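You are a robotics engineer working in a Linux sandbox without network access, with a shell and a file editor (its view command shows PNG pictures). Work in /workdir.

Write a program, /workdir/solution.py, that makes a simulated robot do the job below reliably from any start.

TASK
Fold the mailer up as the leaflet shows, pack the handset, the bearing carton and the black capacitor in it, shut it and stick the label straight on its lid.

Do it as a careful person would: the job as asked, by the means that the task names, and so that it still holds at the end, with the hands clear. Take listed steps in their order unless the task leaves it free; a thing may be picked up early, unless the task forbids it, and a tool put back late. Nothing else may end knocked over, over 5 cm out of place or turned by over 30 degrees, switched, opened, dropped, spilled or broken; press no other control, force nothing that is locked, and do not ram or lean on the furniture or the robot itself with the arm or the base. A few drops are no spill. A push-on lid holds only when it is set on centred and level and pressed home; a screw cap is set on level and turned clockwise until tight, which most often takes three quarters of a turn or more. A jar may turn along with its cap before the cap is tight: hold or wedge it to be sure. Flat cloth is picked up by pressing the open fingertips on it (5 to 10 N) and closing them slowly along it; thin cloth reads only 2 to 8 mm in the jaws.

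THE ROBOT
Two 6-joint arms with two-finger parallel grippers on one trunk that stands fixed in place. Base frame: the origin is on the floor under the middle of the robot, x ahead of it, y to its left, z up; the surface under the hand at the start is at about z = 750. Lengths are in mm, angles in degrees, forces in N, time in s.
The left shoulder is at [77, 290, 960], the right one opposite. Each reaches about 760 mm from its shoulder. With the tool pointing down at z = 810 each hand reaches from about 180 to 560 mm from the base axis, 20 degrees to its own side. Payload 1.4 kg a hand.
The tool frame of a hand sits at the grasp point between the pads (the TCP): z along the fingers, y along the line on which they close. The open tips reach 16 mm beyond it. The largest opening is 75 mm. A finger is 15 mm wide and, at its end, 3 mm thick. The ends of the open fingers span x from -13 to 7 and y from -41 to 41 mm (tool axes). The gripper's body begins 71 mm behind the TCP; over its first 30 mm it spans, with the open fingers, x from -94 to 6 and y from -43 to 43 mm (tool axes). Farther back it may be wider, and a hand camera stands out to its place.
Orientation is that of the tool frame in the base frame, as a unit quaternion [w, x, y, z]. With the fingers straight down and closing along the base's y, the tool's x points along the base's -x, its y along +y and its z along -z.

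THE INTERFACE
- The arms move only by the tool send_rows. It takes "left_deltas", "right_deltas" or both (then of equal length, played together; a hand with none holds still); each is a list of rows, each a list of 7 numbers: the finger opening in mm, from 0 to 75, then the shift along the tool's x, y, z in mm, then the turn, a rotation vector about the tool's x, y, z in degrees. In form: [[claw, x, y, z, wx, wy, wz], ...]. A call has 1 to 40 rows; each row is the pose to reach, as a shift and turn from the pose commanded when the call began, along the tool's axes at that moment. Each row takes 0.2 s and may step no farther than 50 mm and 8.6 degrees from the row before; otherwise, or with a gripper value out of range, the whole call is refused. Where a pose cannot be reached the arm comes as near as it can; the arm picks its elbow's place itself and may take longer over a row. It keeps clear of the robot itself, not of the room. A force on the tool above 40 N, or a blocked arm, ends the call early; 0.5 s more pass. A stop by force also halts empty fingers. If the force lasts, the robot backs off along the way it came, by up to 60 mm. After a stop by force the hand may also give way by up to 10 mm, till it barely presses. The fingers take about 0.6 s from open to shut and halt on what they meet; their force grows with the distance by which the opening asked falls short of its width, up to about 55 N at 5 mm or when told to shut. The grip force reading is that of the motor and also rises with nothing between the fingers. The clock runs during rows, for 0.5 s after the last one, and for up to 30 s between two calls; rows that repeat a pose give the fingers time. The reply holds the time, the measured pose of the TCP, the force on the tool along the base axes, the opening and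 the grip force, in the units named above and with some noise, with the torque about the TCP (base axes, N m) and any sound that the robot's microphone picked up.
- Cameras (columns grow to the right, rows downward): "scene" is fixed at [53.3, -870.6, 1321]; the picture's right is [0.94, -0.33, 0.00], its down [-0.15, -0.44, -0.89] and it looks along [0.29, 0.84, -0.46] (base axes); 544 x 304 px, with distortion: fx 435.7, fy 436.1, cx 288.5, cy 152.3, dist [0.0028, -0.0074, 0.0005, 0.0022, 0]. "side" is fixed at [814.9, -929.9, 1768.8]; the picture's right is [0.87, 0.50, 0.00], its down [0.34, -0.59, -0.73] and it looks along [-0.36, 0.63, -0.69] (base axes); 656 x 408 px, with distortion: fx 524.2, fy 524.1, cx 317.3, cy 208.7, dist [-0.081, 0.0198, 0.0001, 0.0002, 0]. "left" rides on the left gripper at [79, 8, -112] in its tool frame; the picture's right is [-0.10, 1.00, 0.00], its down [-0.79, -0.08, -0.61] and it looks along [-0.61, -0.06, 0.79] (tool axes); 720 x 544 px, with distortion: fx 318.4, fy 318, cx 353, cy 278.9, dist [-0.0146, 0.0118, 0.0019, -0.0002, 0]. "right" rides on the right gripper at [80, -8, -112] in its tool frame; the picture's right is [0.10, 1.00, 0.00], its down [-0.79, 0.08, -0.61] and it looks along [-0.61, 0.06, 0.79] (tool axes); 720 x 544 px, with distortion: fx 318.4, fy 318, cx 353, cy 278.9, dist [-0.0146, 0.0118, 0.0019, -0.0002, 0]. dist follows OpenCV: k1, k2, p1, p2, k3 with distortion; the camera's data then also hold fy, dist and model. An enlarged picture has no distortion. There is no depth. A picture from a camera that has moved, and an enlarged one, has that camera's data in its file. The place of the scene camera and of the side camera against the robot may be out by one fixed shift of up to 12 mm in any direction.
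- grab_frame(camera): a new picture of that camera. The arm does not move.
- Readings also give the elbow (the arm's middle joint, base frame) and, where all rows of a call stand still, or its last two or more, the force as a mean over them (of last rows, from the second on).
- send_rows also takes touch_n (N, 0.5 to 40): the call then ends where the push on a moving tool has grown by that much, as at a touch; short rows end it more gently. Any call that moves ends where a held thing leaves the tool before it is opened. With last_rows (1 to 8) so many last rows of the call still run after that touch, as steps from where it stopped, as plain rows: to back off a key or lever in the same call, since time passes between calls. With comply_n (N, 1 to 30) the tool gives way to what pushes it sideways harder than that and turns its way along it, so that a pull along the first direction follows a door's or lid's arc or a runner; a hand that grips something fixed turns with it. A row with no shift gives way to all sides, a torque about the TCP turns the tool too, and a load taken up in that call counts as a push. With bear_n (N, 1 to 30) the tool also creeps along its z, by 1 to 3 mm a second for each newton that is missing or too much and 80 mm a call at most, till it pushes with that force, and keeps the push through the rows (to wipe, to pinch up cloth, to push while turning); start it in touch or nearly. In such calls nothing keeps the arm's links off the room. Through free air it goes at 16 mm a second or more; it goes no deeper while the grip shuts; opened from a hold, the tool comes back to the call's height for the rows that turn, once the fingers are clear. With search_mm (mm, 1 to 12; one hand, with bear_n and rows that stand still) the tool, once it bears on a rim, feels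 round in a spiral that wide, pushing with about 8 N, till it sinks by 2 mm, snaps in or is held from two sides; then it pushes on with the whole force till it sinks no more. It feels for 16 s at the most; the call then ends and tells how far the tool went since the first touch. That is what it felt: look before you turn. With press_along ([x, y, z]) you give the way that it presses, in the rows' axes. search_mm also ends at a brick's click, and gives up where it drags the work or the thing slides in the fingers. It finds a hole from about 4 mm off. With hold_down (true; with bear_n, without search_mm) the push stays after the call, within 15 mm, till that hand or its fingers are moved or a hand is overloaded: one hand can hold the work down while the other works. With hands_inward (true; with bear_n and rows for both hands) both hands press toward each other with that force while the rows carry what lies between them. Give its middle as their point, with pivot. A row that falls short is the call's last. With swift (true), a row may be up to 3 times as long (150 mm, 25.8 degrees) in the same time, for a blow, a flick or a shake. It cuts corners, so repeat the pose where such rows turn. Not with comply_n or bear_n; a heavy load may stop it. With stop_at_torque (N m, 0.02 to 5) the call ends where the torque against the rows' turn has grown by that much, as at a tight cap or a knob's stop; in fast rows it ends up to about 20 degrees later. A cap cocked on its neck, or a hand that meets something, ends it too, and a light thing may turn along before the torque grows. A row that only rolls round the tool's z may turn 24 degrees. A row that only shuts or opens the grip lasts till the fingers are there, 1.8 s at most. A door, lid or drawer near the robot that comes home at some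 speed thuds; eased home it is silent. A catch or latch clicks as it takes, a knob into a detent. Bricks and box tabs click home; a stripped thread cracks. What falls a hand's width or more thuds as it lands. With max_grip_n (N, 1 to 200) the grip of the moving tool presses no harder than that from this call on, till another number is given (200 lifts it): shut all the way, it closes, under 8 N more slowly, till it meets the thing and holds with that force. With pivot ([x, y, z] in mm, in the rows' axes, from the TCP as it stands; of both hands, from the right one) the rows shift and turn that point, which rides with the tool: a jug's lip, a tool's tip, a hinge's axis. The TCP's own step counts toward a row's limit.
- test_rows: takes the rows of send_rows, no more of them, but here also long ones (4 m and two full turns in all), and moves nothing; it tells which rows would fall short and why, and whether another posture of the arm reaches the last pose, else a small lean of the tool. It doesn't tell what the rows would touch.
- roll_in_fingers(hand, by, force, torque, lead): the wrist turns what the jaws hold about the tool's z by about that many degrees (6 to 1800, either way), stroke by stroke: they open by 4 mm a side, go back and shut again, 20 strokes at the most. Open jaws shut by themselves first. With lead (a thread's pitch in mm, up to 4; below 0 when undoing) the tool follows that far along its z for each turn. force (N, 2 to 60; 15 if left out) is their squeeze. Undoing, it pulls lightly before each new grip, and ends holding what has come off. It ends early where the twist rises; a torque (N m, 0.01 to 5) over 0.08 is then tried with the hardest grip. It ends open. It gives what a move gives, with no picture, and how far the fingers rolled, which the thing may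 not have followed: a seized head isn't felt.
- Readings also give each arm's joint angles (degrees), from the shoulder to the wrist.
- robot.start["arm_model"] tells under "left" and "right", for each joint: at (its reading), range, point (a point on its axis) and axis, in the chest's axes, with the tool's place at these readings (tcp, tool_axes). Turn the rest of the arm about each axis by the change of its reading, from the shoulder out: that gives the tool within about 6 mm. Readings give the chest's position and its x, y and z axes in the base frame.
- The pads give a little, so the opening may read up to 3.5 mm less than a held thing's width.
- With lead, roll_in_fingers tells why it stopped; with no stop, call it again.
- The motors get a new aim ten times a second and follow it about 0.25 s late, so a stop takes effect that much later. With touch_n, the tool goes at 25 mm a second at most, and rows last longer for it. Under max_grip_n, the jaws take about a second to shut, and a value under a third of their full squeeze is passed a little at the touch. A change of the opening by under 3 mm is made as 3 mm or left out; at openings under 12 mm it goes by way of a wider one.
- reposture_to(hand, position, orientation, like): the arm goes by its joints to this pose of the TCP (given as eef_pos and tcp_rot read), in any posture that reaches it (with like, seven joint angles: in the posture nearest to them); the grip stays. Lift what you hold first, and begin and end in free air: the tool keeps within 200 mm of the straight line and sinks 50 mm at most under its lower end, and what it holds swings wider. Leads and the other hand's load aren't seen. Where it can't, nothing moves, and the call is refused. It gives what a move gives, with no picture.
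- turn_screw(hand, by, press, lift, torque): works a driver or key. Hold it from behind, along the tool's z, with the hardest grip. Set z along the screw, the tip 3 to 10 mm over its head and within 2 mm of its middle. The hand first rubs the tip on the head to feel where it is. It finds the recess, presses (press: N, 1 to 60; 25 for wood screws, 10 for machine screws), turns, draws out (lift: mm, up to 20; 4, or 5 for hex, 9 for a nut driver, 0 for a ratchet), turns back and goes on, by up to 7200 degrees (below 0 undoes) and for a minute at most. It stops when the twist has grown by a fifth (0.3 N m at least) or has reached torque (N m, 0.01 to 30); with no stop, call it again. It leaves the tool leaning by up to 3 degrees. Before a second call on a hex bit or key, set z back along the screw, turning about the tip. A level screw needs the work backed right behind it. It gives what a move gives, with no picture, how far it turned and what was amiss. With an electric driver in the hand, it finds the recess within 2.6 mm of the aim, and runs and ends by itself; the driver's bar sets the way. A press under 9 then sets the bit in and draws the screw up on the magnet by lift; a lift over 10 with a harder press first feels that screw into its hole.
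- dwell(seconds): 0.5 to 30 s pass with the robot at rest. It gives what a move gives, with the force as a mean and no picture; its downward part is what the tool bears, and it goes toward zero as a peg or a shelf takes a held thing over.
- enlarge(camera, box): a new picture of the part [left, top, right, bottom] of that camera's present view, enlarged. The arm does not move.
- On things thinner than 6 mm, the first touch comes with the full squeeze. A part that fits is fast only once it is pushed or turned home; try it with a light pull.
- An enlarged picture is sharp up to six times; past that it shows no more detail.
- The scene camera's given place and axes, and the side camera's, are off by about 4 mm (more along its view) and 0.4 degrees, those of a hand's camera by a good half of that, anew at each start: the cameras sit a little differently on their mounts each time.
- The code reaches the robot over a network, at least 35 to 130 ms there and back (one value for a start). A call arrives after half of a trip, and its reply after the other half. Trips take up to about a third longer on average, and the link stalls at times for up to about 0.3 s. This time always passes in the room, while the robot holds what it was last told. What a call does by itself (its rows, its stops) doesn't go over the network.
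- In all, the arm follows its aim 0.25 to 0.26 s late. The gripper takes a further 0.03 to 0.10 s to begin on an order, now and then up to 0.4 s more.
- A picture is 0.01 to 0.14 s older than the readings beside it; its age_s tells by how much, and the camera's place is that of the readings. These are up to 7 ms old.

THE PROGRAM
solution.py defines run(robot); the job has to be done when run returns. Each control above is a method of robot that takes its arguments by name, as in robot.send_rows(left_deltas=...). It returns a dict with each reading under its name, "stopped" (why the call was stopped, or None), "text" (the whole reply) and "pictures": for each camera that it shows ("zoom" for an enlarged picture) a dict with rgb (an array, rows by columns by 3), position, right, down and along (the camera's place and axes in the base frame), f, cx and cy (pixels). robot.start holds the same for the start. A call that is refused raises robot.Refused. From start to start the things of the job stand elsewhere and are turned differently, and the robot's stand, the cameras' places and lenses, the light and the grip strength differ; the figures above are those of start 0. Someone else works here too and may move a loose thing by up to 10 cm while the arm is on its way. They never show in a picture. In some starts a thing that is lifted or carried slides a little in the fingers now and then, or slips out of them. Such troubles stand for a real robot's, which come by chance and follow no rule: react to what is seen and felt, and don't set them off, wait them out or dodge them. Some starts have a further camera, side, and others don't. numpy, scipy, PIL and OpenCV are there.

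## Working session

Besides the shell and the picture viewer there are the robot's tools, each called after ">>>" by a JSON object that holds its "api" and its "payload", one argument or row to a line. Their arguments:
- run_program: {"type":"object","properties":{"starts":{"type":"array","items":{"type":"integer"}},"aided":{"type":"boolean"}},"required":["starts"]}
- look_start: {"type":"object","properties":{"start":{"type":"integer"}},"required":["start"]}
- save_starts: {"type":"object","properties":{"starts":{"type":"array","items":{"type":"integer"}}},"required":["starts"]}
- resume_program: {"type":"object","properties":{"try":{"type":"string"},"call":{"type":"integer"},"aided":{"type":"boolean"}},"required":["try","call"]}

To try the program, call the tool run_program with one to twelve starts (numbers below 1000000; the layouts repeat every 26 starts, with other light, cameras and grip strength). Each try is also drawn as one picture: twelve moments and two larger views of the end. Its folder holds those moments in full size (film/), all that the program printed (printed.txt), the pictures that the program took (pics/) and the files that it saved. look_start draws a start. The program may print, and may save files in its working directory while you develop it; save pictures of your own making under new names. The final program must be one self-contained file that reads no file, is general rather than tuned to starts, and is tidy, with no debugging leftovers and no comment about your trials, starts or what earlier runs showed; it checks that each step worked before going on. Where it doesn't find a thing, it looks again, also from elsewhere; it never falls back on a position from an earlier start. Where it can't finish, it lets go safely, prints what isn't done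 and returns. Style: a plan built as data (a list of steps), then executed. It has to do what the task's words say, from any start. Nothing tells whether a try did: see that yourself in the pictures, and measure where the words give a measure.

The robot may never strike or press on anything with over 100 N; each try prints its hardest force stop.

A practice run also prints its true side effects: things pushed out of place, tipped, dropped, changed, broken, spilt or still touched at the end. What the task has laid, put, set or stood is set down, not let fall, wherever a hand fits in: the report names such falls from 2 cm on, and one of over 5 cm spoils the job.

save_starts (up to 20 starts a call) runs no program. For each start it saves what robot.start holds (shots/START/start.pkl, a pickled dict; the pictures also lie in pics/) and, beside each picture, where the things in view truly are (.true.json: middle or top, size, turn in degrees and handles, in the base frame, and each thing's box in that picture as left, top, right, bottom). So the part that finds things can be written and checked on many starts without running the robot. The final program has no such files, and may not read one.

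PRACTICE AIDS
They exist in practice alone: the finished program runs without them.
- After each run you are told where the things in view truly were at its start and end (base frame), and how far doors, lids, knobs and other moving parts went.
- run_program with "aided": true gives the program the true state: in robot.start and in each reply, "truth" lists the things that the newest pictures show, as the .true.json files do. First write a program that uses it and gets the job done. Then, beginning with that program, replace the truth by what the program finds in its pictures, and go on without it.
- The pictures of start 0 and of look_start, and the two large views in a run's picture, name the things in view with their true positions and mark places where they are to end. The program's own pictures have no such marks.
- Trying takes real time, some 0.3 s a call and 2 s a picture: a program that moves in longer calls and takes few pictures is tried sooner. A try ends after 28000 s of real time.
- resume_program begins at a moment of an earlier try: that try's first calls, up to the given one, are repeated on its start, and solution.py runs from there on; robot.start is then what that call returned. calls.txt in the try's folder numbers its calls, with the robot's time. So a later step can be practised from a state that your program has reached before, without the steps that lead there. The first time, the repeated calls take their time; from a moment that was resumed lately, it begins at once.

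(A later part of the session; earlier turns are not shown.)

```bash
cd /workdir && cat sol/50_cell.py
```

```text
# ---------------------------------------------------------------------------- moving and looking

SHELF = block_cloud((120, 172), (-430, 430), (812, 858), 16)
MAST = np.array([30.0, 0.0])
SIGHT = unit((-0.35, 0, 0.94))      # the hand camera's clear line of sight, in the tool frame
FLAT_ON_BOARD = (8, 8, 0.3, 0.2, 0.2, 3)


class Cell:
    """The robot, and what it knows of the things before it."""

    def __init__(self, robot):
        self.robot = robot
        self.arms = {hand: Arm(hand) for hand in HANDS}
        self.mailer = None
        self.items = {}
        self.label = None
        self.label_grip = None          # how the right hand holds the label, while it does
        self.labelled = False
        self.edge = None
        self.end = 400.0                # the board reaches at least this far to the left
        self.unseen = block_cloud((200, 700), (-600, 500), (LABEL_Z, LABEL_Z), 25)
        self.fixed = {name: picture for name, picture in robot.start['pictures'].items() if name not in HANDS}
        self.corrections = {}
        self.clicks = 0
        self.note(robot.start)
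        for hand, arm in self.arms.items():
            arm.command, arm.goal = read_pose(robot.start, hand), arm.joints
            arm.mount = inv(arm.command) @ camera_pose(robot.start['pictures'][hand])

    def note(self, reply):
        self.clicks += str(reply.get('heard')).count('click')
        for hand, arm in self.arms.items():
            if hand + '_eef_pos' in reply:
                arm.joints = inverse(hand, read_pose(reply, hand))
                arm.width = reply[hand + '_gripper_width']
                arm.force = np.array(reply[hand + '_ft_force'])
        return reply

    # -- room

    def obstacles(self, hand, mailer=None, without=()):
        """Points on everything that this hand must keep clear of."""
        clouds = [(mailer or self.mailer).cloud(without), self.unseen]
        if 'other hand' not in without:
            clouds.append(self.arms[OTHER[hand]].cloud())
        for name, T in self.items.items():
            if name not in without:
                length, width, height = ITEMS[name][0]
                clouds.append(apply(T, block_cloud((-length / 2, length / 2), (-width / 2, width / 2), (0, height), 9)))
        if self.label is not None:
            clouds.append(apply(self.label, block_cloud(*FEEDER, 12)))
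            if 'label' not in without:
                clouds.append(apply(self.label, block_cloud((-50, 50), (-50, 50), (0, 0), 10)))
        return np.vstack(clouds)

    def room(self, hand, q, points, opening=None, touching=False):
        """How far a hand is from the points, the board, the walls and the robot's stand, up to 30 mm.

        A hand that is to touch something is granted the more, the nearer to its fingertips.
        """
        arm = self.arms[hand]
        frames, shape = arm.frames(q), arm.shape(opening)
        reach = (arm.opening if opening is None else opening) / 2

        def grant(local):
            away = np.linalg.norm(np.c_[local[:, 0] - TIP[0], abs(local[:, 1]) - reach, local[:, 2] - TIP[2]], axis=1)
            return (14 - 0.3 * away).clip(0, None) if touching else 0

        def distance(tool, cloud):
            local = apply(inv(tool), cloud)
            local = local[((local > shape.bounds[0]) & (local < shape.bounds[1])).all(1)]
            return (shape.distances(local) + grant(local)).min(initial=30)

        vertices = apply(frames[-1], shape.vertices)
        spheres = link_spheres(frames)
        high = points[points[:, 2] > spheres[:, 2].min() - 70]
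        heights = vertices[:, 2] - BOARD_Z
        rooms = [distance(frames[-1], points),
                 (heights + grant(shape.vertices) * (heights > -0.5) - 14 * touching * (heights <= -0.5)).min(),
                 np.linalg.norm(high[:, None] - spheres, axis=2).min(initial=70) - 40,
                 self.end + WALL_GAP - max(vertices[:, 1].max(), spheres[:, 1].max() + 40)]
        if vertices[:, 0].min() < 215:
            rooms += [distance(frames[-1], SHELF), distance(forward(hand, q), SHELF),
                      np.linalg.norm(vertices[:, :2] - MAST, axis=1).min() - 70,
                      np.linalg.norm(spheres[:, :2] - MAST, axis=1).min() - 110]
        if self.edge is not None:
            rooms.append((self.edge + BOARD_DEPTH + 0.4 * (vertices[:, 2] - BOARD_Z) - vertices[:, 0]).min())
        return min(rooms)

    def cost(self, hand, T, points, opening, apart):
        """What speaks against a working pose: little room, little reach, and a wrist near the other one."""
        arm, other = self.arms[hand], self.arms[OTHER[hand]]
        q = arm.readings_for(T)
        margin = joint_margin(q)
        room = self.room(hand, q, points, opening, touching=True) if margin > 3 else -np.inf
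        if room < -3:
            return np.inf
        between = np.linalg.norm(apply(T, WRIST) - apply(other.target(), WRIST)) if apart else np.inf
        lacks = np.clip([16 - room, 5 - room, 14 - margin, 220 - between], 0, None)
        return lacks ** 2 @ (1 / 6, 3, 1 / 10, 1 / 400) + SIGN[hand] * T[1, 2]

    def refusal(self, hand, poses, forces):
        """The number of the first of these poses that the robot would not go to, or None."""
        arm = self.arms[hand]
        try:
            way = np.array([arm.goal, *self.route(hand, arm.readings_for(poses[0]), self.arms[OTHER[hand]].cloud(), tries=80)])
        except Trouble:
            return 0
        path = [*np.array([np.interp(np.linspace(0, len(way) - 1, 21), range(len(way)), joint) for joint in way.T]).T[1:],
                *(arm.readings_for(T) + arm.lead_for(T, force) for T, force in zip(poses, forces))]
        rows = [arm.row_to(forward(hand, within_range(q)), 0) for q in path]
        short = re.search(r'short: row (\d+)', self.robot.test_rows(**{hand + '_deltas': rows})['text'])
        return short and max(0, int(short[1]) - 21)

    def choose(self, hand, options, place, scenes, opening=0, change=None, penalties=0.0, forces=None, steady=2):
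        """The tool poses, one for each scene of obstacles, that leave most room and reach.

        place(option, k) gives an option's pose in scene k, or None. The same option serves throughout,
        unless change gives the costs of going from one to another after the steady first ones. With the
        forces that the fingertips will push with, the robot is asked whether it can do so beside the other arm.
        """
        stay = np.where(np.eye(len(options)), 0, np.inf)
        costs = np.array(np.broadcast_to(penalties, (len(scenes), len(options))), float)
        poses = {}
        for _ in range(25):
            total, choices = np.zeros(len(options)), []
            for k, (points, jaws) in enumerate(zip(scenes, np.broadcast_to(opening, len(scenes)))):
                ways = total[:, None] + (stay if change is None or k < steady else change)
                choices.append(ways.argmin(0))
                total = ways.min(0)
                for i in np.flatnonzero(np.isfinite(total + costs[k])):
                    if (k, i) not in poses:
                        T = poses[k, i] = place(options[i], k)
                        costs[k, i] += np.inf if T is None else self.cost(hand, T, points, jaws, forces is not None)
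                total += costs[k]
            if not np.isfinite(total.min()):
                break
            picks = [total.argmin()]
            for choice in choices[:0:-1]:
                picks.insert(0, choice[picks[0]])
            chosen = [poses[pick] for pick in enumerate(picks)]
            refused = None if forces is None else self.refusal(hand, chosen, np.broadcast_to(forces, (len(scenes), 3)))
            if refused is None:
                return chosen
            for (k, i), T in poses.items():
                if k == refused and T is not None and np.linalg.norm(apply(T, WRIST) - apply(chosen[k], WRIST)) < 30:
                    costs[k, i] = np.inf
        raise Trouble(f'the {hand} hand has no room for its work')

    def route(self, hand, goal, points, wanted=12, tries=500):
        """A path of joint readings from where the arm was sent last to a goal, round the obstacles."""
        arm = self.arms[hand]
        start = arm.goal
        room = lambda q: self.room(hand, q, points)
        ends = [(apply(arm.tool(q), TIP), min(wanted, room(q) - 1)) for q in (start, goal)]

        def free(a, b):
            count = int(max(abs(b - a) * (1, 1, 0.8, 0.6, 0.4, 0.25)) / 1.2) + 1
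            for k in sorted(range(1, count + 1), key=lambda k: -(k & -k)):
                q = a + (b - a) * k / count
                tip = apply(arm.tool(q), TIP)
                if room(q) < min([wanted] + [least + 0.1 * np.linalg.norm(tip - end) for end, least in ends]):
                    return False
            return True

        if free(start, goal):
            return [goal]
        random = np.random.default_rng(0)
        trees = [[[start]], [[goal]]]
        for attempt in range(tries):
            grown, facing = trees[attempt % 2], trees[1 - attempt % 2]
            branch = grown[random.integers(len(grown)) if attempt > 20 else 0]
            T = arm.tool(branch[-1])
            outward = unit(UP - T[:3, 2] + (0, 0.4 * SIGN[hand], 0))
            shift = outward * random.uniform(20, 110) + random.normal(0, 15 + attempt / 8, 3)
            q = arm.readings_for(pose(shift) @ T @ pose(rotation=turn(random.normal(0, 4 + attempt / 20, 3))))
            if joint_margin(q) > 3 and free(branch[-1], q):
                grown.append(branch + [q])
                for far in sorted(facing, key=lambda path: len(path) * 20 + abs(path[-1] - q).sum())[:3]:
                    if free(q, far[-1]):
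                        path = grown[-1] + far[::-1]
                        return (path[::-1] if attempt % 2 else path)[1:]
        raise Trouble(f'the {hand} hand finds no way to {np.round(arm.tool(goal)[:3, 3])}')

    # -- motion

    def commands_for(self, hand, path, speed):
        """The poses to command along a path of (joint readings, lead), and the time at each."""
        arm = self.arms[hand]
        poses = [arm.command]
        for point in path:
            length, angle = gap(forward(hand, arm.goal), forward(hand, point[0]))
            for q, lead in np.linspace((arm.goal, arm.lead), point, int(max(length / 12, angle / 3)) + 2)[1:]:
                arm.heading = np.where(abs(q - arm.goal) > 0.05, np.sign(q - arm.goal), arm.heading)
                arm.goal, arm.lead = q, lead
                poses.append(forward(hand, within_range(q + lead + 0.7 * FRICTION * arm.heading)))
        gaps = np.array([gap(a, b) for a, b in zip(poses, poses[1:])])
        return poses, np.r_[0, np.cumsum(np.maximum(gaps[:, 0] / speed, gaps[:, 1] / min(speed / 2, 40)) + 1e-6)]

    def drive(self, paths, speed=60, wait=0, opening=None, **options):
        """Send hands together along paths of joint readings, at a speed in mm/s; the jaws go evenly to an opening."""
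        commands = {hand: self.commands_for(hand, path, speed) for hand, path in paths.items()}
        strides = np.ones(int(np.ceil(max(clock[-1] for _, clock in commands.values()) / 0.2)) + (speed > 80))
        strides[[0, -1]] = 0.5 if speed > 80 else 1
        progress = np.r_[np.cumsum(strides) / strides.sum(), np.ones(round(wait / 0.2))]
        rows, jaws, count = {}, {}, len(progress)
        for hand, (poses, clock) in commands.items():
            places = np.interp(progress * clock[-1], clock, np.arange(len(poses)))
            rows[hand] = [blend(poses[k], poses[k + 1], p - k) for p in places for k in [min(int(p), len(poses) - 2)]]
            arm = self.arms[hand]
            jaws[hand] = np.interp(progress, (0, 1), (arm.opening, arm.opening if opening is None else opening))
            arm.opening = jaws[hand][-1]
        first = 0
        while first < count:
            last = min([count, first + 40] + [k for hand, poses in rows.items() for k in range(first, count)
                                              if gap(self.arms[hand].command, poses[k])[1] > 165])
            deltas = {hand + '_deltas': list(map(self.arms[hand].row_to, poses[first:last], jaws[hand][first:last]))
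                      for hand, poses in rows.items()}
            verdict = self.robot.test_rows(**deltas)['text']
            if 'every row' not in verdict:
                for hand in rows:
                    arm = self.arms[hand]
                    arm.goal = inverse(hand, arm.command) - arm.lead
                raise OutOfReach(verdict[:300])
            reply = self.note(self.robot.send_rows(**deltas, **options))
            for hand, poses in rows.items():
                self.arms[hand].command = poses[last - 1]
                self.arms[hand].adrift |= f'{hand} hand out of reach' in reply['text']
            first = last
            if reply['stopped']:
                for hand, arm in self.arms.items():
                    arm.command, arm.goal, arm.lead = read_pose(reply, hand), arm.joints, np.zeros(6)
                raise (Slip if 'held thing' in reply['stopped'] else Trouble)(reply['stopped'])
        return reply

    def path_through(self, hand, poses, forces=None):
        """Straight lines through true poses; the command leads by what makes the fingertips push with the forces."""
        arm = self.arms[hand]
        path, last, lead = [], arm.target(), arm.lead
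        for k, T in enumerate(poses):
            before = lead
            if forces is not None:
                lead = arm.lead_for(T, np.broadcast_to(forces, (len(poses), 3))[k])
            length, angle = gap(last, T)
            shares = np.linspace(0, 1, int(max(length / 15, angle / 5)) + 2)[1:]
            path += [(arm.readings_for(blend(last, T, share)), before + share * (lead - before)) for share in shares]
            last = T
        return path

    def glide(self, hand, poses, forces=None, speed=60, wait=0, **options):
        return self.drive({hand: self.path_through(hand, poses, forces)}, speed, wait, **options)

    def wait(self, seconds):
        self.note(self.robot.dwell(seconds=seconds))

    def miss(self, hand):
        """From where the fingertips are to where they were sent."""
        arm = self.arms[hand]
        return apply(arm.target(), TIP) - arm.tip()

    def settle(self, hand, within=1.0, tries=2):
        """Command beyond the goal by what the soft joints fall short."""
        arm = self.arms[hand]
        for _ in range(tries):
            miss = np.linalg.norm(self.miss(hand))
            if miss < within:
                break
            if miss > 16:
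                raise Trouble(f'the {hand} hand is held up by something')
            self.drive({hand: [(arm.goal, arm.lead + arm.goal - arm.joints)]})

    def push_force(self, hand, direction):
        """The force along a direction that it takes to make up what the fingertips fall short."""
        torques = joint_torques(hand, self.arms[hand].goal, direction)
        return self.miss(hand) @ direction / (1000 * (torques ** 2 / STIFFNESS).sum())

    def grip(self, hand, opening, force=200, wait=0.6):
        arm = self.arms[hand]
        arm.opening = opening
        self.drive({hand: [(arm.goal, arm.lead)]}, wait=wait, max_grip_n=force)
        return arm.width

    def travel(self, hand, T, opening=None, speed=200, without=()):
        """Go through free air to a pose; the fingers take their opening on the way."""
        arm = self.arms[hand]
        final = arm.opening if opening is None else opening
        widest = max(arm.opening, final)
        for wanted in (12, 28):
            try:
                arm.opening = widest
                path = self.route(hand, arm.readings_for(T), self.obstacles(hand, without=without), wanted)
                arm.opening = final
                self.drive({hand: [(q, np.zeros(6)) for q in path]}, speed)
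                break
            except OutOfReach:
                if wanted > 12:
                    raise
        if arm.adrift:
            arm.command, arm.adrift = forward(hand, arm.joints + FRICTION * arm.heading), False
            self.drive({hand: [(arm.goal, arm.lead)]})

    def touches(self, hand):
        tip = apply(self.arms[hand].target(), TIP)
        return np.linalg.norm(self.mailer.cloud() - tip, axis=1).min() < 14

    def pinches(self, hand):
        return self.arms[hand].opening == 0 and self.arms[hand].width > 0.6

    def approach(self, hand, T, opening=None, **options):
        """Go up to the mailer and, unless the other hand holds it, make sure that it is still there."""
        self.travel(hand, T, opening, **options)
        if not self.touches(OTHER[hand]):
            believed = self.mailer
            self.look([hand], floor_doubt=(10, 10, 0.3, 0.2, 0.2, 4))
            if np.greater(gap(believed.floor, self.mailer.floor), (9, 5)).any():
                raise Trouble('the mailer has moved')
            self.mailer = believed

    # -- sight

    def view(self, camera, focus=None):
        """A new picture with the arms left out of it; a fixed camera is enlarged on some points, or on the mailer."""
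        if camera in HANDS:
            picture = self.note(self.robot.grab_frame(camera=camera))['pictures'][camera]
            view = View(picture, self.arms[camera].camera())
        else:
            whole = View(self.fixed[camera])
            pixels = whole.project(self.mailer.cloud() if focus is None else focus)
            half = whole.size * min(0.5, ((np.ptp(pixels, axis=0) / 2 + 22) / whole.size).max())
            middle = ((pixels.min(0) + pixels.max(0)) / 2).clip(half, whole.size - half)
            box = [float(v) for v in (*(middle - half), *(middle + half))]
            picture = self.note(self.robot.enlarge(camera=camera, box=box))['pictures']['zoom']
            view = View(picture, self.corrections.get(camera, np.eye(4)) @ camera_pose(picture), (1.0, 0.08))
        for hand, arm in self.arms.items():
            frames = arm.frames(arm.joints)
            view.hide([apply(frames[-1], part) for part in arm.shape(arm.width).parts])
            if hand != camera:
                joints = [F[:3, 3] for F in frames[:5]] + [link_spheres(frames)[0]]
                ball = corners((-36, 36), (-36, 36), (-36, 36))
                view.hide([np.vstack([ball + a, ball + b]) for a, b in zip(joints[1:], joints[2:])])
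        return view

    def vantage(self, hand, target, distance=260, heading=None, lean=20, mailer=None, beside=NOTHING):
        """The nearest pose from which a hand's camera looks at a target, leaning about so."""
        arm = self.arms[hand]
        points = np.vstack([self.obstacles(hand, mailer), beside])
        wish = aim(-40 * SIGN[hand] if heading is None else heading, lean, 0)[:, 2]
        options = []
        for h, l, s in product(range(-180, 180, 30), (0, 15, 30, 45, 60), range(-180, 180, 30)):
            R = aim(h, l, s)
            off = np.degrees(np.arccos(min(1, R @ SIGHT @ wish)))
            if off < 35 and (l or not h):
                for far in (distance, distance + 50):
                    q = arm.readings_for(at(target - far * R @ SIGHT, R, arm.mount[:3, 3]))
                    options.append((2 * off + 0.4 * (far - distance) + 0.5 * abs(q - arm.goal).max(), q))
        for _, q in sorted(options, key=lambda option: option[0]):
            if joint_margin(q) > 4 and self.room(hand, q, points) > 22:
                return arm.tool(q)
        raise Trouble(f'the {hand} hand cannot look at {np.round(target)}')

    def look(self, cameras, angle_doubt=None, floor_doubt=FLAT_ON_BOARD):
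        """Measure the mailer anew; angle_doubt names the creases that may have moved."""
        views = [self.view(camera) for camera in (*cameras, *self.corrections)]
        believed = self.mailer.level() if floor_doubt[2] <= 1 else self.mailer
        mailer, share = track_mailer(views, believed, floor_doubt, angle_doubt or {})
        if share < 0.4:
            raise Trouble('the mailer is not where it should be')
        self.mailer = mailer
```

```bash
cd /workdir && cat sol/70_skills.py sol/60_survey.py
```

```text
# ---------------------------------------------------------------------------- what a hand can do

FINGER_ENDS = corners((-7.6, 5), (-3, 3), (16,))
PINCH_FORCE = 25
PIN_FORCE = 16
SET_SHARE = 0.59      # so much of a fold stays in the card
SWEEP_LEANS = (15, 30, 45, 57)
CREASE_STIFFNESS = {'front': 5.6, 'back': 5.6, 'lid': 6.0, 'tuck': 2.8, 'wing': 3.0, 'ear': 0.7}    # N mm per degree


def possible(plan, *args):
    """Whether a way to do something can be planned."""
    with suppress(Trouble):
        return bool(plan(*args))


def nearer_first(point):
    return sorted(HANDS, key=lambda hand: -SIGN[hand] * (point[1] + 20))


def leaning(cell, leans, step=30):
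    """All ways to hold the tool at these leans, square to the mailer."""
    return [aim(cell.mailer.yaw() + heading, lean, spin) for lean in leans for heading in (range(0, 360, step) if lean else (0,))
            for spin in range(0, 360, step)]


def swivel_costs(rotations, most=35):
    rotations = np.array(rotations)
    apart = np.degrees(np.arccos(((np.einsum('aij,bij->ab', rotations, rotations) - 1) / 2).clip(-1, 1)))
    return np.where(apart <= most, 0.2 * apart, np.inf)


def standing(point, rotation, normal=UP):
    """The pose in which the shut fingertips just touch a surface at a point."""
    T = at(point, rotation)
    return pose(-normal * ((apply(T, FINGER_ENDS) - point) @ normal).min()) @ T


def backed(T, distance):
    return T @ pose((0, 0, -distance))


def raised(T, height):
    return pose(height * UP) @ T


def swept_by(cell, hand, poses, opening=0):
    """Points on a hand in all of these poses."""
    arm = cell.arms[hand]
    return thinned(np.vstack([arm.cloud(arm.readings_for(T), opening) for T in poses]))


def watch(cell, hand, height=30):
    """Stand back to the hand's own side, its camera on the mailer."""
    target = cell.mailer.point('floor', 10, 30 * SIGN[hand], height)
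    cell.travel(hand, cell.vantage(hand, target, 310, heading=cell.mailer.yaw() - 60 * SIGN[hand], lean=36 + height / 5))


def come_down(cell, hand, T, force, height=25, most=6):
    """Set the shut fingertips down at a pose and press with a force."""
    cell.approach(hand, raised(T, height), 0)
    cell.glide(hand, [raised(T, 4)])
    cell.settle(hand, 2, 1)
    cell.glide(hand, [T, T], [ZERO, -force * UP], 40, wait=0.2)
    if cell.miss(hand)[2] > most:
        raise Trouble(f'the {hand} hand finds nothing to press on')


def lift_off(cell, hand, height=25):
    T = cell.arms[hand].target()
    cell.glide(hand, [T, raised(T, height)], ZERO, 70)


def pin_pose(cell, hand, points, states=(), leans=(0, 15, 30, 42), toward=UP, without=(), beside=NOTHING):
    """How to press on one of these points, clear of the states to come; the hand would lie toward a direction."""
    later = thinned(np.vstack([beside] + [cell.obstacles(hand, state, without) for state in (cell.mailer, *states)]))
    options = list(product(points, leaning(cell, leans, 15)))
    place = lambda option, k: raised(standing(*option), 25 * k)
    penalties = np.array([10 * (1 + R[:, 2] @ unit(toward)) for _, R in options])
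    penalties += np.repeat(range(len(points)), len(options) // len(points))
    return cell.choose(hand, options, place, [later, cell.obstacles(hand, without=without)], penalties=penalties)[0]


def pinch_poses(cell, hand, panel, spot, states, headings, bends=None, flips=(1, -1), opening=0, without=(), through=()):
    """How to hold a panel by its faces at a spot in each state; the jaws may turn it to any of the bends.

    With an opening, two poses come first: before and around the panel as it is now.
    through names further panels that lie between the fingers.
    """
    options = list(product(headings, flips, bends or [cell.mailer.angles[panel]]))
    grips = [pose((*spot, 0), rz(heading) @ [[0, 0, 1], [flip, 0, 0], [0, flip, 0]]) for heading, flip, _ in options]
    first = 2 * (opening > 0)
    states = [states[0]] * first + list(states)
    scenes = [cell.obstacles(hand, state, without + (panel, *through) * (k >= first)) for k, state in enumerate(states)]
    place = lambda i, k: backed(states[k].folded({panel: options[i][2]}).poses[panel] @ grips[i], 45 * (k < first - 1))
    change = [[0.2 * abs(a[2] - b[2]) if a[:2] == b[:2] and abs(a[2] - b[2]) < 21 else np.inf for a in options] for b in options]
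    return cell.choose(hand, range(len(options)), place, scenes, [opening] * first + [5] * (len(states) - first),
                       np.array(change), np.array([abs(bend - cell.mailer.angles[panel]) / 20 for _, _, bend in options]))


def squeeze(cell, hand, force=PINCH_FORCE):
    cell.grip(hand, 0, force, 1.2)
    if not cell.pinches(hand):
        raise Trouble(f'the {hand} fingers miss the card')


def pinch(cell, hand, grip, opening=30):
    cell.approach(hand, backed(grip, 45), opening)
    cell.glide(hand, [grip])
    cell.settle(hand, 2, 1)
    squeeze(cell, hand)


def holding(cell, hand, panel, measured=False):
    """Gives, for a state of the mailer, the pose of the hand that holds this panel."""
    arm = cell.arms[hand]
    grip = inv(cell.mailer.poses[panel]) @ (arm.tool() if measured else arm.target())
    return lambda state: state.poses[panel] @ grip


def let_go(cell, hand, opening=30, distance=45):
    cell.grip(hand, opening)
    cell.glide(hand, [backed(cell.arms[hand].target(), distance)], ZERO, 90)


def push_through(cell, hand, poses, forces, speed=60, most=10):
    """Follow poses against the expected forces; what the fingertips fall short of one adds to the push."""
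    extra = 0.0
    for k, (T, force) in enumerate(zip(poses, forces)):
        way, last = unit(force), k == len(poses) - 1
        for _ in range(2 + last):
            cell.glide(hand, [T], force + extra * way, speed)
            extra = np.clip(extra + 0.9 * cell.push_force(hand, way), -np.linalg.norm(force), most)
            if abs(cell.miss(hand) @ way) < (2 if last else 6):
                break


def insist(cell, hand, T, force, speed, **options):
    """Go on to a pose though what is between the fingers gives way."""
    for _ in range(5):
        with suppress(Slip):
            return cell.glide(hand, [T], force, speed, **options)
    raise Trouble(f'the {hand} hand does not get on')


def sprung_back(angle):
    """Where a crease comes to rest after it was held at an angle."""
    return max(0.0, min(SET_SHARE * angle, angle - 24))


def overfold(angle):
    return angle / SET_SHARE


@lru_cache(maxsize=None)
def finger_cloud():
    """Points along the edges of the shut fingers."""
    edges = [(x, s * thick, 16 - height) for height, width, thick in FINGER for x in (5, 5 - width) for s in (1, -1)]
    return np.vstack([spaced(a, b, 4) for a, b in zip(edges, edges[4:])])


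def behind(mailer, panel, spot, rotation):
    """The shut fingers, their tips under a spot, just touching a panel's outer face; the tips' gap; the lever of the touch."""
    frame, (_, point, axis, outline) = mailer.poses[panel], PANELS[panel]
    T = at(mailer.point(panel, *spot), rotation)
    fingers = apply(inv(frame) @ T, finger_cloud())
    fingers = fingers[inside(outline, fingers)]
    depth = fingers[:, 2].max()
    touch = fingers[fingers[:, 2] > depth - 1].mean(0) * (1, 1, 0)
    return pose(-(depth + CARD / 2) * frame[:3, 2]) @ T, depth, np.linalg.norm(np.cross(touch - point, axis))


def sweep_poses(cell, hand, panel, spot, states, forces, leans=SWEEP_LEANS, ending=None, beside=NOTHING):
    """How to come in behind a panel and push it through the states, at one spot or at one for each.

    Two poses of approach come first.
    """
    rotations = leaning(cell, leans)
    spots = np.broadcast_to(spot, (len(states), 2))[[0, 0, *range(len(states))]]
    states = [states[0], states[0], *states]
    scenes = [np.vstack([cell.obstacles(hand, state, (panel,) * (k > 1)), beside]) for k, state in enumerate(states)]
    touches = [[behind(state, panel, spot, R) for R in rotations] for state, spot in zip(states[2:], spots[2:])]
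    touches = touches[:1] * 2 + touches
    depths, levers = np.array([[touch[1:] for touch in row] for row in touches]).transpose(2, 0, 1)

    def place(i, k):
        T = touches[k][i][0]
        return T if k > 1 else backed(pose(-8 * states[k].poses[panel][:3, 2]) @ T, 40 * (k == 0))

    wanted = np.array([[0.85 * lever_of(panel, spot)] for spot in spots])
    penalties = np.where(depths < 32, depths / 2 + (wanted - levers).clip(0, None) ** 2 / 8, np.inf)
    if ending is not None:
        penalties[-1] += swivel_costs([ending, *rotations])[0, 1:]
    return cell.choose(hand, range(len(rotations)), place, scenes, change=swivel_costs(rotations), penalties=penalties,
                       forces=[ZERO, ZERO, *forces], steady=3)


def stages(mailer, crease, end, step=20):
    """The states on the way to a crease's angle."""
    return [mailer.folded({crease: angle}) for angle in spaced(mailer.angles[crease], end, step)]


def crease_moment(crease, angle, rest):
    """The moment in N mm that holds a crease at an angle, if it would rest at another."""
    return CREASE_STIFFNESS[crease.split()[-1]] * (angle - max(rest, sprung_back(angle)))


def lever_of(panel, spot):
    _, point, axis, _ = PANELS[panel]
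    return np.linalg.norm(np.cross((*spot, 0) - point, axis))


def push_forces(states, panel, spot):
    """The forces with which a fingertip pushes a panel; it lifts as little as its friction allows."""
    forces = []
    for state in states:
        normal = state.poses[panel][:3, 2]
        way = unit(normal * (1, 1, 0.4 if normal[2] > 0 else 1))
        moment = crease_moment(panel, state.angles[panel], states[0].angles[panel])
        forces.append(way / (way @ normal) * moment / lever_of(panel, spot))
    return np.array(forces)


def sweep(cell, hand, panel, spot, end, rest, yielding, leans):
    """Push a panel over to an angle, hold it there and let it spring back to about its rest."""
    start = cell.mailer.angles
    states = [state.folded({crease: np.interp(state.angles[panel], (60, 130), (start[crease], angle))
                            for crease, angle in yielding.items()}) for state in stages(cell.mailer, panel, end)]
    forces = push_forces(states, panel, spot)
    poses = sweep_poses(cell, hand, panel, spot, states, forces, leans)
    cell.travel(hand, poses[0], 0)
    cell.glide(hand, poses[1:3])
    push_through(cell, hand, poses[3:], forces[1:])
    cell.mailer = states[-1]
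    snap(cell, 'pushed', ())
    cell.wait(4)
    back = [T for T, state in zip(poses[1:], [cell.mailer.folded({panel: states[0].angles[panel] - 12}), *states])
            if state.angles[panel] > rest - 38][::-1]
    cell.glide(hand, back[1:] + [backed(back[-1], 40)], ZERO, 90)
    cell.mailer = cell.mailer.folded({panel: rest})


def fold_over(cell, hand, panel, spot, wanted, least, doubts, yielding=None, leans=SWEEP_LEANS, height=30):
    """Fold a panel over, harder each time, till it is seen to stay beyond the least angle; the other hand holds the mailer.

    doubts names other creases that may move, and yielding the angles to which they give way under the push.
    """
    for more in (0, 6, 12, None):
        if cell.mailer.angles[panel] > least:
            return
        if more is not None:
            sweep(cell, hand, panel, spot, overfold(wanted) + more, wanted, yielding or {}, leans)
            watch(cell, hand, height)
            cell.look(HANDS, doubts | {panel: 14}, (5, 5, 0.6, 0.6, 0.6, 2.5))
            report(cell, 'swept')
    raise Trouble(f'the {panel} does not stay folded')
# ---------------------------------------------------------------------------- getting to know the place

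STATIONS = 7


def park(cell, hand):
    """Take a hand out of the way, to its own side."""
    cell.travel(hand, at((330, min(400 * SIGN[hand], cell.end + 30), 950), aim(0, 10, 0)))


def find_mailer(cell):
    """Find the flat blank roughly, in the first pictures or else from above the board."""
    views = [View(picture) for picture in cell.robot.start['pictures'].values()]
    cell.mailer = Mailer(lying(450, 0, 0))
    for hand in (*HANDS, None):
        floor = find_blank(views, range(-180, 180, 4))
        if floor is not None:
            cell.mailer, cell.end = Mailer(floor), floor[1, 3] + 370
            return
        if hand:
            cell.travel(hand, cell.vantage(hand, np.array([450, 150 * SIGN[hand], BOARD_Z]), 330))
            views = [cell.view(hand)]
    raise Trouble('the blank is not to be seen')


def calibration_poses(cell, hand):
    """Poses that show the blank from as many different postures as can be."""
    arm, points = cell.arms[hand], cell.obstacles(hand)
    random = np.random.default_rng(1)
    options = []
    for _ in range(3000):
        R = aim(random.uniform(-180, 180), random.uniform(0, 50), random.uniform(-180, 180))
        target = cell.mailer.point('floor', *random.uniform((-20, -70), (130, 70)))
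        q = arm.readings_for(at(target - random.uniform(270, 340) * R @ SIGHT, R, arm.mount[:3, 3]))
        if (R @ SIGHT)[2] < -0.72 and joint_margin(q) > 8 and cell.room(hand, q, points) > 25:
            options.append(q)
            if len(options) == 90:
                break
    chosen = [arm.goal]
    while options and len(chosen) <= STATIONS:
        novelty = [min(np.linalg.norm((q - p) * (1, 1, 1, 1, 1, 0.5)) for p in chosen) for q in options]
        chosen.append(options.pop(np.argmax(novelty)))
    return [arm.tool(q) for q in sorted(chosen[1:], key=lambda q: q[5])]


def calibrate_arms(cell):
    """Learn each arm's errors from how its camera sees the flat blank."""
    sightings, shifts = [], {}
    for hand in ('right', 'left'):
        park(cell, hand)
    for hand, arm in cell.arms.items():
        views = []
        for T in calibration_poses(cell, hand):
            cell.travel(hand, T, 75)
            view = cell.view(hand)
            view.doubt = (25, 5)
            views.append(view)
            floor = find_blank([view], cell.mailer.yaw() + np.arange(-12, 13, 3))
            if floor is not None:
                seen, share = fit_mailer([view], Mailer(floor), np.full(6, 1e-3), {}, (30, 20, 12, 8, 5, 3, 3))
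                if share > 0.6:
                    sightings.append((hand, arm.joints, inv(seen.floor) @ view.camera))
        if sum(sighting[0] == hand for sighting in sightings) < 4:
            raise Trouble(f'the {hand} camera sees too little of the blank')
        shifts[hand] = fingertip_shift(views, arm)
        park(cell, hand)
    floor, misfit = calibrate(cell.arms, sightings, shifts, cell.mailer.floor)
    if misfit > 1.5:
        raise Trouble('the pictures of the blank do not agree')
    cell.mailer = Mailer(floor)
    for camera in cell.fixed:
        view = cell.view(camera)
        given, view.doubt = view.camera, (14, 0.6)
        if fit_mailer([view], cell.mailer, np.full(6, 1e-3), {}, (45, 30, 20, 12, 8, 5, 3, 3))[1] > 0.6:
            cell.corrections[camera] = view.camera @ inv(given)


def views_from_above(cell, hand, spots):
    """One more picture each time, from above the next spot."""
    views = []
    for x, y in spots:
        with suppress(Trouble):
            cell.travel(hand, cell.vantage(hand, np.array([x, y, BOARD_Z]), 310, heading=0, lean=15))
            views.append(cell.view(hand))
            yield views


def on_board(cell):
    return lambda x, y: (cell.edge - 10 < x) & (x < cell.edge + BOARD_DEPTH) & (y < cell.end + 10)


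def spot_item(cell, name, views, allowed, z=BOARD_Z):
    size, colour = ITEMS[name]
    T, match = find_block(views, colour, size, z, allowed)
    if match > 0.4:
        cell.items[name] = T
    return match > 0.4


def find_items(cell):
    """Find the board's near edge and the three items."""
    x, y = cell.mailer.point('back', 83, 0)[:2]
    for views in views_from_above(cell, 'left', np.add((x, y), [(-120, 300), (-20, 380), (-20, 200), (-150, 450), (-150, 100)])):
        cell.edge = cell.edge or find_board_edge(views, y + 150)
        cell.end = max(cell.end, find_board_end(views[-1]))
        if cell.edge and len(views) > 1 and all([spot_item(cell, name, views, on_board(cell)) for name in ITEMS]):
            return park(cell, 'left')
    raise Trouble('not all items are to be seen')


def spot_label(cell, views):
    label, match = find_block(views, 'white', (LABEL, LABEL, 0), LABEL_Z, on_board(cell))
    if match > 0.4:
        cell.label = pose(label[:3, 3], rz(wrap(yaw_of(label), 90)))
    return match > 0.4


def find_label(cell):
    near = cell.mailer.point('back', 83, 0) + (-60, -320, 0) if cell.label is None else cell.label[:3, 3]
    for views in views_from_above(cell, 'right', near[:2] + [(0, 0), (-70, 70), (-40, -100), (60, 120)]):
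        if len(views) > 1 and spot_label(cell, views):
            cell.unseen = NOTHING
            return
    raise Trouble('the label is not to be seen')


def survey(cell):
    find_items(cell)
    find_label(cell)
    park(cell, 'right')
```

```bash
cd /workdir && sed -n 1,270p sol/80_fold.py
```

```text
# ---------------------------------------------------------------------------- lifting the blank off the board

OVERHANG = 35
SEESAW_TILT = 17
FIRST_BEND = 64
UPRIGHT = 74        # from this angle on, the side walls will draw a wall or an ear upright
PIN_LEAVES = 125
WING_SPOT = (186, 120)


def overhang(cell, floor):
    """How far the front wall's right corner stands out over the board's edge."""
    return cell.edge - apply(floor, (-118, -83, 0))[0]


def tipping_yaws(cell):
    """Between these yaws the left hand reaches the wing and the right one keeps clear of the robot's stand."""
    return np.interp(cell.edge, (250, 350), (-19.5, -16)), np.interp(cell.edge, (200, 250), (-7.5, -3))


def ready_to_tip(cell, floor):
    least, most = tipping_yaws(cell)
    return abs(overhang(cell, floor) - OVERHANG) < 8 and least < yaw_of(floor) < most


@lru_cache(maxsize=None)
def blank_rim():
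    """Points on the flat blank's outline that a fingertip can stand beside, and the outward directions."""
    points, outward = (np.vstack(part) for part in zip(*map(panel_edges, PANELS)))
    covered = lambda spots: np.any([inside(panel[3], spots) for panel in PANELS.values()], axis=0)
    along = np.cross(UP, outward)
    rim = ~covered(points + 4 * outward)
    free = rim.copy()
    for sideways in (-14, 0, 14):
        free &= covered(points - 3 * outward + sideways * along)
        for out in (5, 18, 30):
            free &= ~covered(points + out * outward + sideways * along)
    return points[rim], points[free], outward[free]


def slide_room(cell, floor, pivot, angle):
    """How near the blank comes to anything else while it turns about a pivot."""
    things = [apply(T, block_cloud((-l / 2, l / 2), (-w / 2, w / 2), (0, 0), 15))
              for name, T in cell.items.items() for l, w, _ in [ITEMS[name][0]]]
    things = np.vstack(things + [apply(cell.label, block_cloud(*FEEDER[:2], (0, 0), 15))])[:, :2]
    rooms = []
    for part in np.linspace(0, angle, int(abs(angle) / 6) + 2)[1:]:
        moved = about(pivot, rz(part)) @ floor
        rim = apply(moved, blank_rim()[0][::2])[:, :2]
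        rooms += [np.linalg.norm(rim[:, None] - things, axis=2).min(), cell.edge + BOARD_DEPTH + 25 - rim[:, 0].max(),
                  rim[:, 0].min() - cell.edge + 90]
    return min(rooms)


def turns_that_ready(cell, floor):
    """Turns about a point of the blank that leave it ready to be tipped: (cost, pivot, angle)."""
    spots = [(0, 198), (0, 160), (0, 110), (0, 50), (0, -50), (0, -110), (0, -160), (0, -198), (-90, 105), (-90, 0),
             (87, 105), (87, 0), (87, -105), (185, 105), (185, 0), (185, -105)]
    turns = []
    for pivot in apply(floor, np.c_[spots, np.full(len(spots), CARD / 2)]):
        angles = np.arange(*np.add(tipping_yaws(cell), (2, -2)), 0.25) - yaw_of(floor)
        misses = np.array([abs(overhang(cell, about(pivot, rz(a)) @ floor) - OVERHANG) for a in angles])
        if misses.min() < 2 and pivot[0] > cell.edge + 25:
            angle = angles[misses.argmin()]
            room = slide_room(cell, floor, pivot, angle)
            end = about(pivot, rz(angle)) @ floor
            cost = max(0, 25 - room) ** 2 / 10 + 0.5 * abs(yaw_of(end) + 11) + 0.05 * abs(end[1, 3]) + 0.1 * abs(angle)
            turns.append((cost, pivot, angle))
    return sorted(turns, key=lambda turn_: turn_[0])


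def turns_toward_ready(cell):
    """The turns to try next, best first; where one will not do, the first of two."""
    floor = cell.mailer.floor
    turns = turns_that_ready(cell, floor)
    if turns and turns[0][0] < 25:
        return turns
    for spot, yaw in product(product((-30, 30, 87, 150), (-60, 0, 60)), (-35, -20, 0, 12)):
        pivot, angle = apply(floor, (*spot, CARD / 2)), yaw - yaw_of(floor)
        second = turns_that_ready(cell, about(pivot, rz(angle)) @ floor) if abs(angle) > 4 else []
        if second:
            cost = max(0, 25 - slide_room(cell, floor, pivot, angle)) ** 2 / 10 + 0.1 * abs(angle)
            turns.append((8 + cost + second[0][0], pivot, angle))
    return sorted(turns, key=lambda turn_: turn_[0])


def plan_turn(cell, pivot, angle):
    """Which hand pushes the blank's edge to turn it, its poses, and the ways that it pushes."""
    _, points, outward = blank_rim()
    points, outward = apply(cell.mailer.floor, points), outward @ cell.mailer.floor[:3, :3].T
    ways = np.sign(angle) * np.cross(UP, points - pivot)
    levers = np.linalg.norm(ways, axis=1)
    square = -(ways * outward).sum(1) / levers
    motions = [about(pivot, rz(a)) for a in np.linspace(0, angle, int(abs(angle) / 12) + 2)]
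    for i in np.argsort(-square ** 4 * np.minimum(levers, 300))[:40:3]:
        spots = [apply(motion, (*points[i, :2], BOARD_Z)) for motion in motions]
        pushes = [-motion[:3, :3] @ outward[i] for motion in motions]
        if square[i] < 0.8 or min(spot[0] for spot in spots) < cell.edge + 20:
            continue
        hand = 'left' if np.mean(spots, axis=0)[1] > pivot[1] else 'right'

        def place(rotation, k):
            j = max(0, k - 2)
            T = standing(spots[j], rotation)
            T = pose(-pushes[j] * (((apply(T, FINGER_ENDS) - spots[j]) @ pushes[j]).max() + 9 * (k < 2))) @ T
            return raised(T, 25 * (k == 0)) if abs(rotation[:, 2] @ pushes[j]) < 0.4 else None

        rotations = leaning(cell, (0, 15, 30))
        scenes = [cell.obstacles(hand, without=('other hand',))] * (len(spots) + 2)
        try:
            poses = cell.choose(hand, rotations, place, scenes, change=swivel_costs(rotations),
                                penalties=np.array([10 * (1 + R[2, 2]) for R in rotations]))
        except Trouble:
            continue
        return hand, poses[1:], pushes, pin_pose(cell, OTHER[hand], [pivot], without=('other hand',))
    raise Trouble('no edge of the blank can be pushed')


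def look_at_flat_blank(cell, hand, doubt=(15, 15, 0.3, 0.2, 0.2, 5)):
    cell.travel(hand, cell.vantage(hand, cell.mailer.point('floor', 0, 40 * SIGN[hand]), 300))
    cell.look([hand], floor_doubt=doubt)


def slide_to_edge(cell):
    """Turn the blank about a fingertip until its right front corner stands out over the board's edge."""
    for _ in range(6):
        if ready_to_tip(cell, cell.mailer.floor):
            return
        for _, pivot, angle in turns_toward_ready(cell)[:12]:
            try:
                hand, poses, pushes, pin = plan_turn(cell, pivot, angle)
                break
            except Trouble:
                continue
        else:
            break
        come_down(cell, OTHER[hand], pin, 7)
        come_down(cell, hand, poses[0], 4)
        force = 3.0
        cell.glide(hand, poses[1:], force * np.array(pushes) - 4 * UP, 50)
        for _ in range(2):
            force = float(np.clip(force + 0.8 * cell.push_force(hand, pushes[-1]), 1, 10))
            cell.glide(hand, poses[-1:], force * pushes[-1] - 4 * UP, 50)
        lift_off(cell, hand)
        lift_off(cell, OTHER[hand])
        cell.mailer = cell.mailer.moved(about(pivot, rz(angle)))
        park(cell, OTHER[hand])
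        look_at_flat_blank(cell, hand)
    raise Trouble('the blank cannot be slid to the edge of the board')


def tipped(cell, tilt):
    return cell.mailer.moved(about((cell.edge, 0, BOARD_Z), ry(-tilt)))


def tip_blank(cell):
    """Press the overhanging corner down, so that the lid rises off the board."""
    spot = (-108, -72, CARD / 2)
    flat, high = cell.mailer, tipped(cell, SEESAW_TILT)
    T = pin_pose(cell, 'right', [flat.point('front', *spot)], [high], leans=(0, 12, 24, 34), without=('other hand',))
    cell.travel('left', cell.vantage('left', high.point('lid', 130, 60), 280, heading=-70, lean=40, mailer=tipped(cell, 30)))
    come_down(cell, 'right', T, 1)
    lowered = pose(high.point('front', *spot) - flat.point('front', *spot)) @ T
    push_through(cell, 'right', [lowered], [-4 * UP], speed=20)
    cell.mailer = high
    cell.look(['left'], floor_doubt=(8, 8, 10, 2, 7, 3))


def laid_flat(cell):
    """The tipped blank with its floor back on the board."""
    normal = cell.mailer.floor[:3, 2]
    back = about((cell.edge, cell.mailer.floor[1, 3], BOARD_Z), turn(np.degrees(np.cross(normal, UP))))
    return cell.mailer.moved(back).level()


def hinged(flat, angle):
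    """The blank swung up about its front crease."""
    return Mailer(flat.floor @ about(PANELS['front'][1], ry(-angle)), flat.angles | {'front': angle})


def take_wing(cell):
    """Take the raised blank by its left wing."""
    flat = laid_flat(cell)
    states = [cell.mailer, hinged(flat, 30), hinged(flat, FIRST_BEND)]
    grip = pinch_poses(cell, 'left', 'left wing', WING_SPOT, states, range(-100, -39, 4), [27], [-1], 75, ('other hand',))[1]
    pinch(cell, 'left', grip, 75)
    cell.mailer = cell.mailer.folded({'left wing': 27})
    lift_off(cell, 'right')


def bend_front_wall(cell):
    """Hold the front wall down and swing the rest up, so that the wall will stand off the board."""
    flat, follow = laid_flat(cell), holding(cell, 'left', 'left wing')
    states = [hinged(flat, angle) for angle in spaced(16, FIRST_BEND, 12)]
    poses = [follow(state) for state in states]
    cell.glide('left', poses[:1])
    cell.mailer = states[0]
    spots = [flat.point('front', -68, y, CARD / 2) for y in (45, 25)]
    come_down(cell, 'right', pin_pose(cell, 'right', spots, states, beside=swept_by(cell, 'left', poses)), PIN_FORCE + 2)
    cell.glide('left', poses[1:], [2.5 * state.floor[:3, 2] for state in states[1:]], wait=3)
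    cell.glide('left', poses[:0:-1], ZERO, 90)
    lift_off(cell, 'right')
    cell.mailer = states[1]


def carry(cell, hand, panel, wish, suits, lift=35):
    """Carry the mailer by a held panel to the free place that is nearest to a wish (x, y, yaw) and suits."""
    arm, start, follow = cell.arms[hand], cell.mailer, holding(cell, hand, panel)
    here = (*start.floor[:2, 3], start.yaw())
    moved = lambda place: start.moved(lying(*place) @ inv(lying(*here)))
    things = cKDTree(cell.obstacles(hand, without=('other hand', *PANELS)))
    cloud = apply(inv(lying(*here)), thinned(np.vstack([start.cloud(), Mailer(lying(*here), start.angles).cloud()]), 10))
    room = lambda floor: things.query(apply(floor, cloud), distance_upper_bound=30)[0].min()
    least = min(12, room(lying(*here)) - 2)
    places = [here] + [place for place in product(wish[0] + np.arange(-45, 46, 15), wish[1] + np.arange(-120, 121, 15),
                                                  wish[2] + np.arange(-12, 13, 6)) if place[0] > cell.edge + 75]
    costs = [abs(np.subtract(place, wish)) @ (1, 0.4, 1) + 3 * max(0, 30 - room(lying(*place))) + 20 * (place != here)
             for place in places]
    for _, place in sorted(zip(costs, places))[:60]:
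        floors = [raised(blend(lying(*here), lying(*place), t), lift) for t in np.linspace(0, 1, 6)] + [lying(*place)]
        poses = [follow(start.moved(floor @ inv(lying(*here)))) for floor in floors] if place != here else []
        if all(joint_margin(arm.readings_for(T)) > 4 and room(floor) > least for T, floor in zip(poses, floors)) and suits(place):
            if poses:
                cell.glide(hand, poses, ZERO, 80)
            cell.mailer = moved(place)
            return
    raise Trouble('there is no good place for the mailer')


def back_swing(cell, mailer, start, end, opening=0):
    """The states in which the back wall is folded over, and the poses of the hand that holds the wing."""
    states = stages(mailer.folded({'back': start}), 'back', PIN_LEAVES, 16)
    states += stages(states[-1], 'back', end, 10)[1:]
    return states, pinch_poses(cell, 'left', 'left wing', WING_SPOT, states, range(-135, -104, 10), range(-30, 41, 10),
                               [-1], opening, ('other hand',))


def work_place(cell):
    """Where both hands have room to work on the blank: x, y and yaw."""
    return 425, max(np.clip(cell.end - 380, -50, 0), cell.label[1, 3] + 310), 0


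def box_place(cell):
    """Where the box is finished: far enough from the label's feeder for the right hand to get under its flap."""
    return 425, max(work_place(cell)[1], cell.label[1, 3] + 390), 0


def carry_blank(cell):
    suits = lambda place: possible(back_swing, cell, Mailer(lying(*place), cell.mailer.angles), FIRST_BEND, overfold(92))
    watch(cell, 'right')
    carry(cell, 'left', 'left wing', work_place(cell), suits)
    watch(cell, 'right')
    cell.look(['right'], {'front': 5, 'back': 3, 'lid': 3}, (8, 8, 8, 3, 3, 3))


def floor_points(cell, *spots):
    return [cell.mailer.point('floor', x, y, CARD / 2) for x, y in spots]


def pin_under_lid(cell):
    states = stages(cell.mailer.folded({'back': 70}), 'back', PIN_LEAVES, 10)
    points = floor_points(cell, (5, -50), (0, -68), (-10, -60), (-20, -60))
    return pin_pose(cell, 'right', points, states, (35, 43, 51), (-0.5, -1, 1))


def swing_wing(cell):
    follow, states = holding(cell, 'left', 'left wing'), stages(cell.mailer, 'back', FIRST_BEND, 12)[1:]
    cell.glide('left', [follow(state) for state in states], [3.4 * state.poses['lid'][:3, 2] for state in states])
    cell.mailer = states[-1]
```

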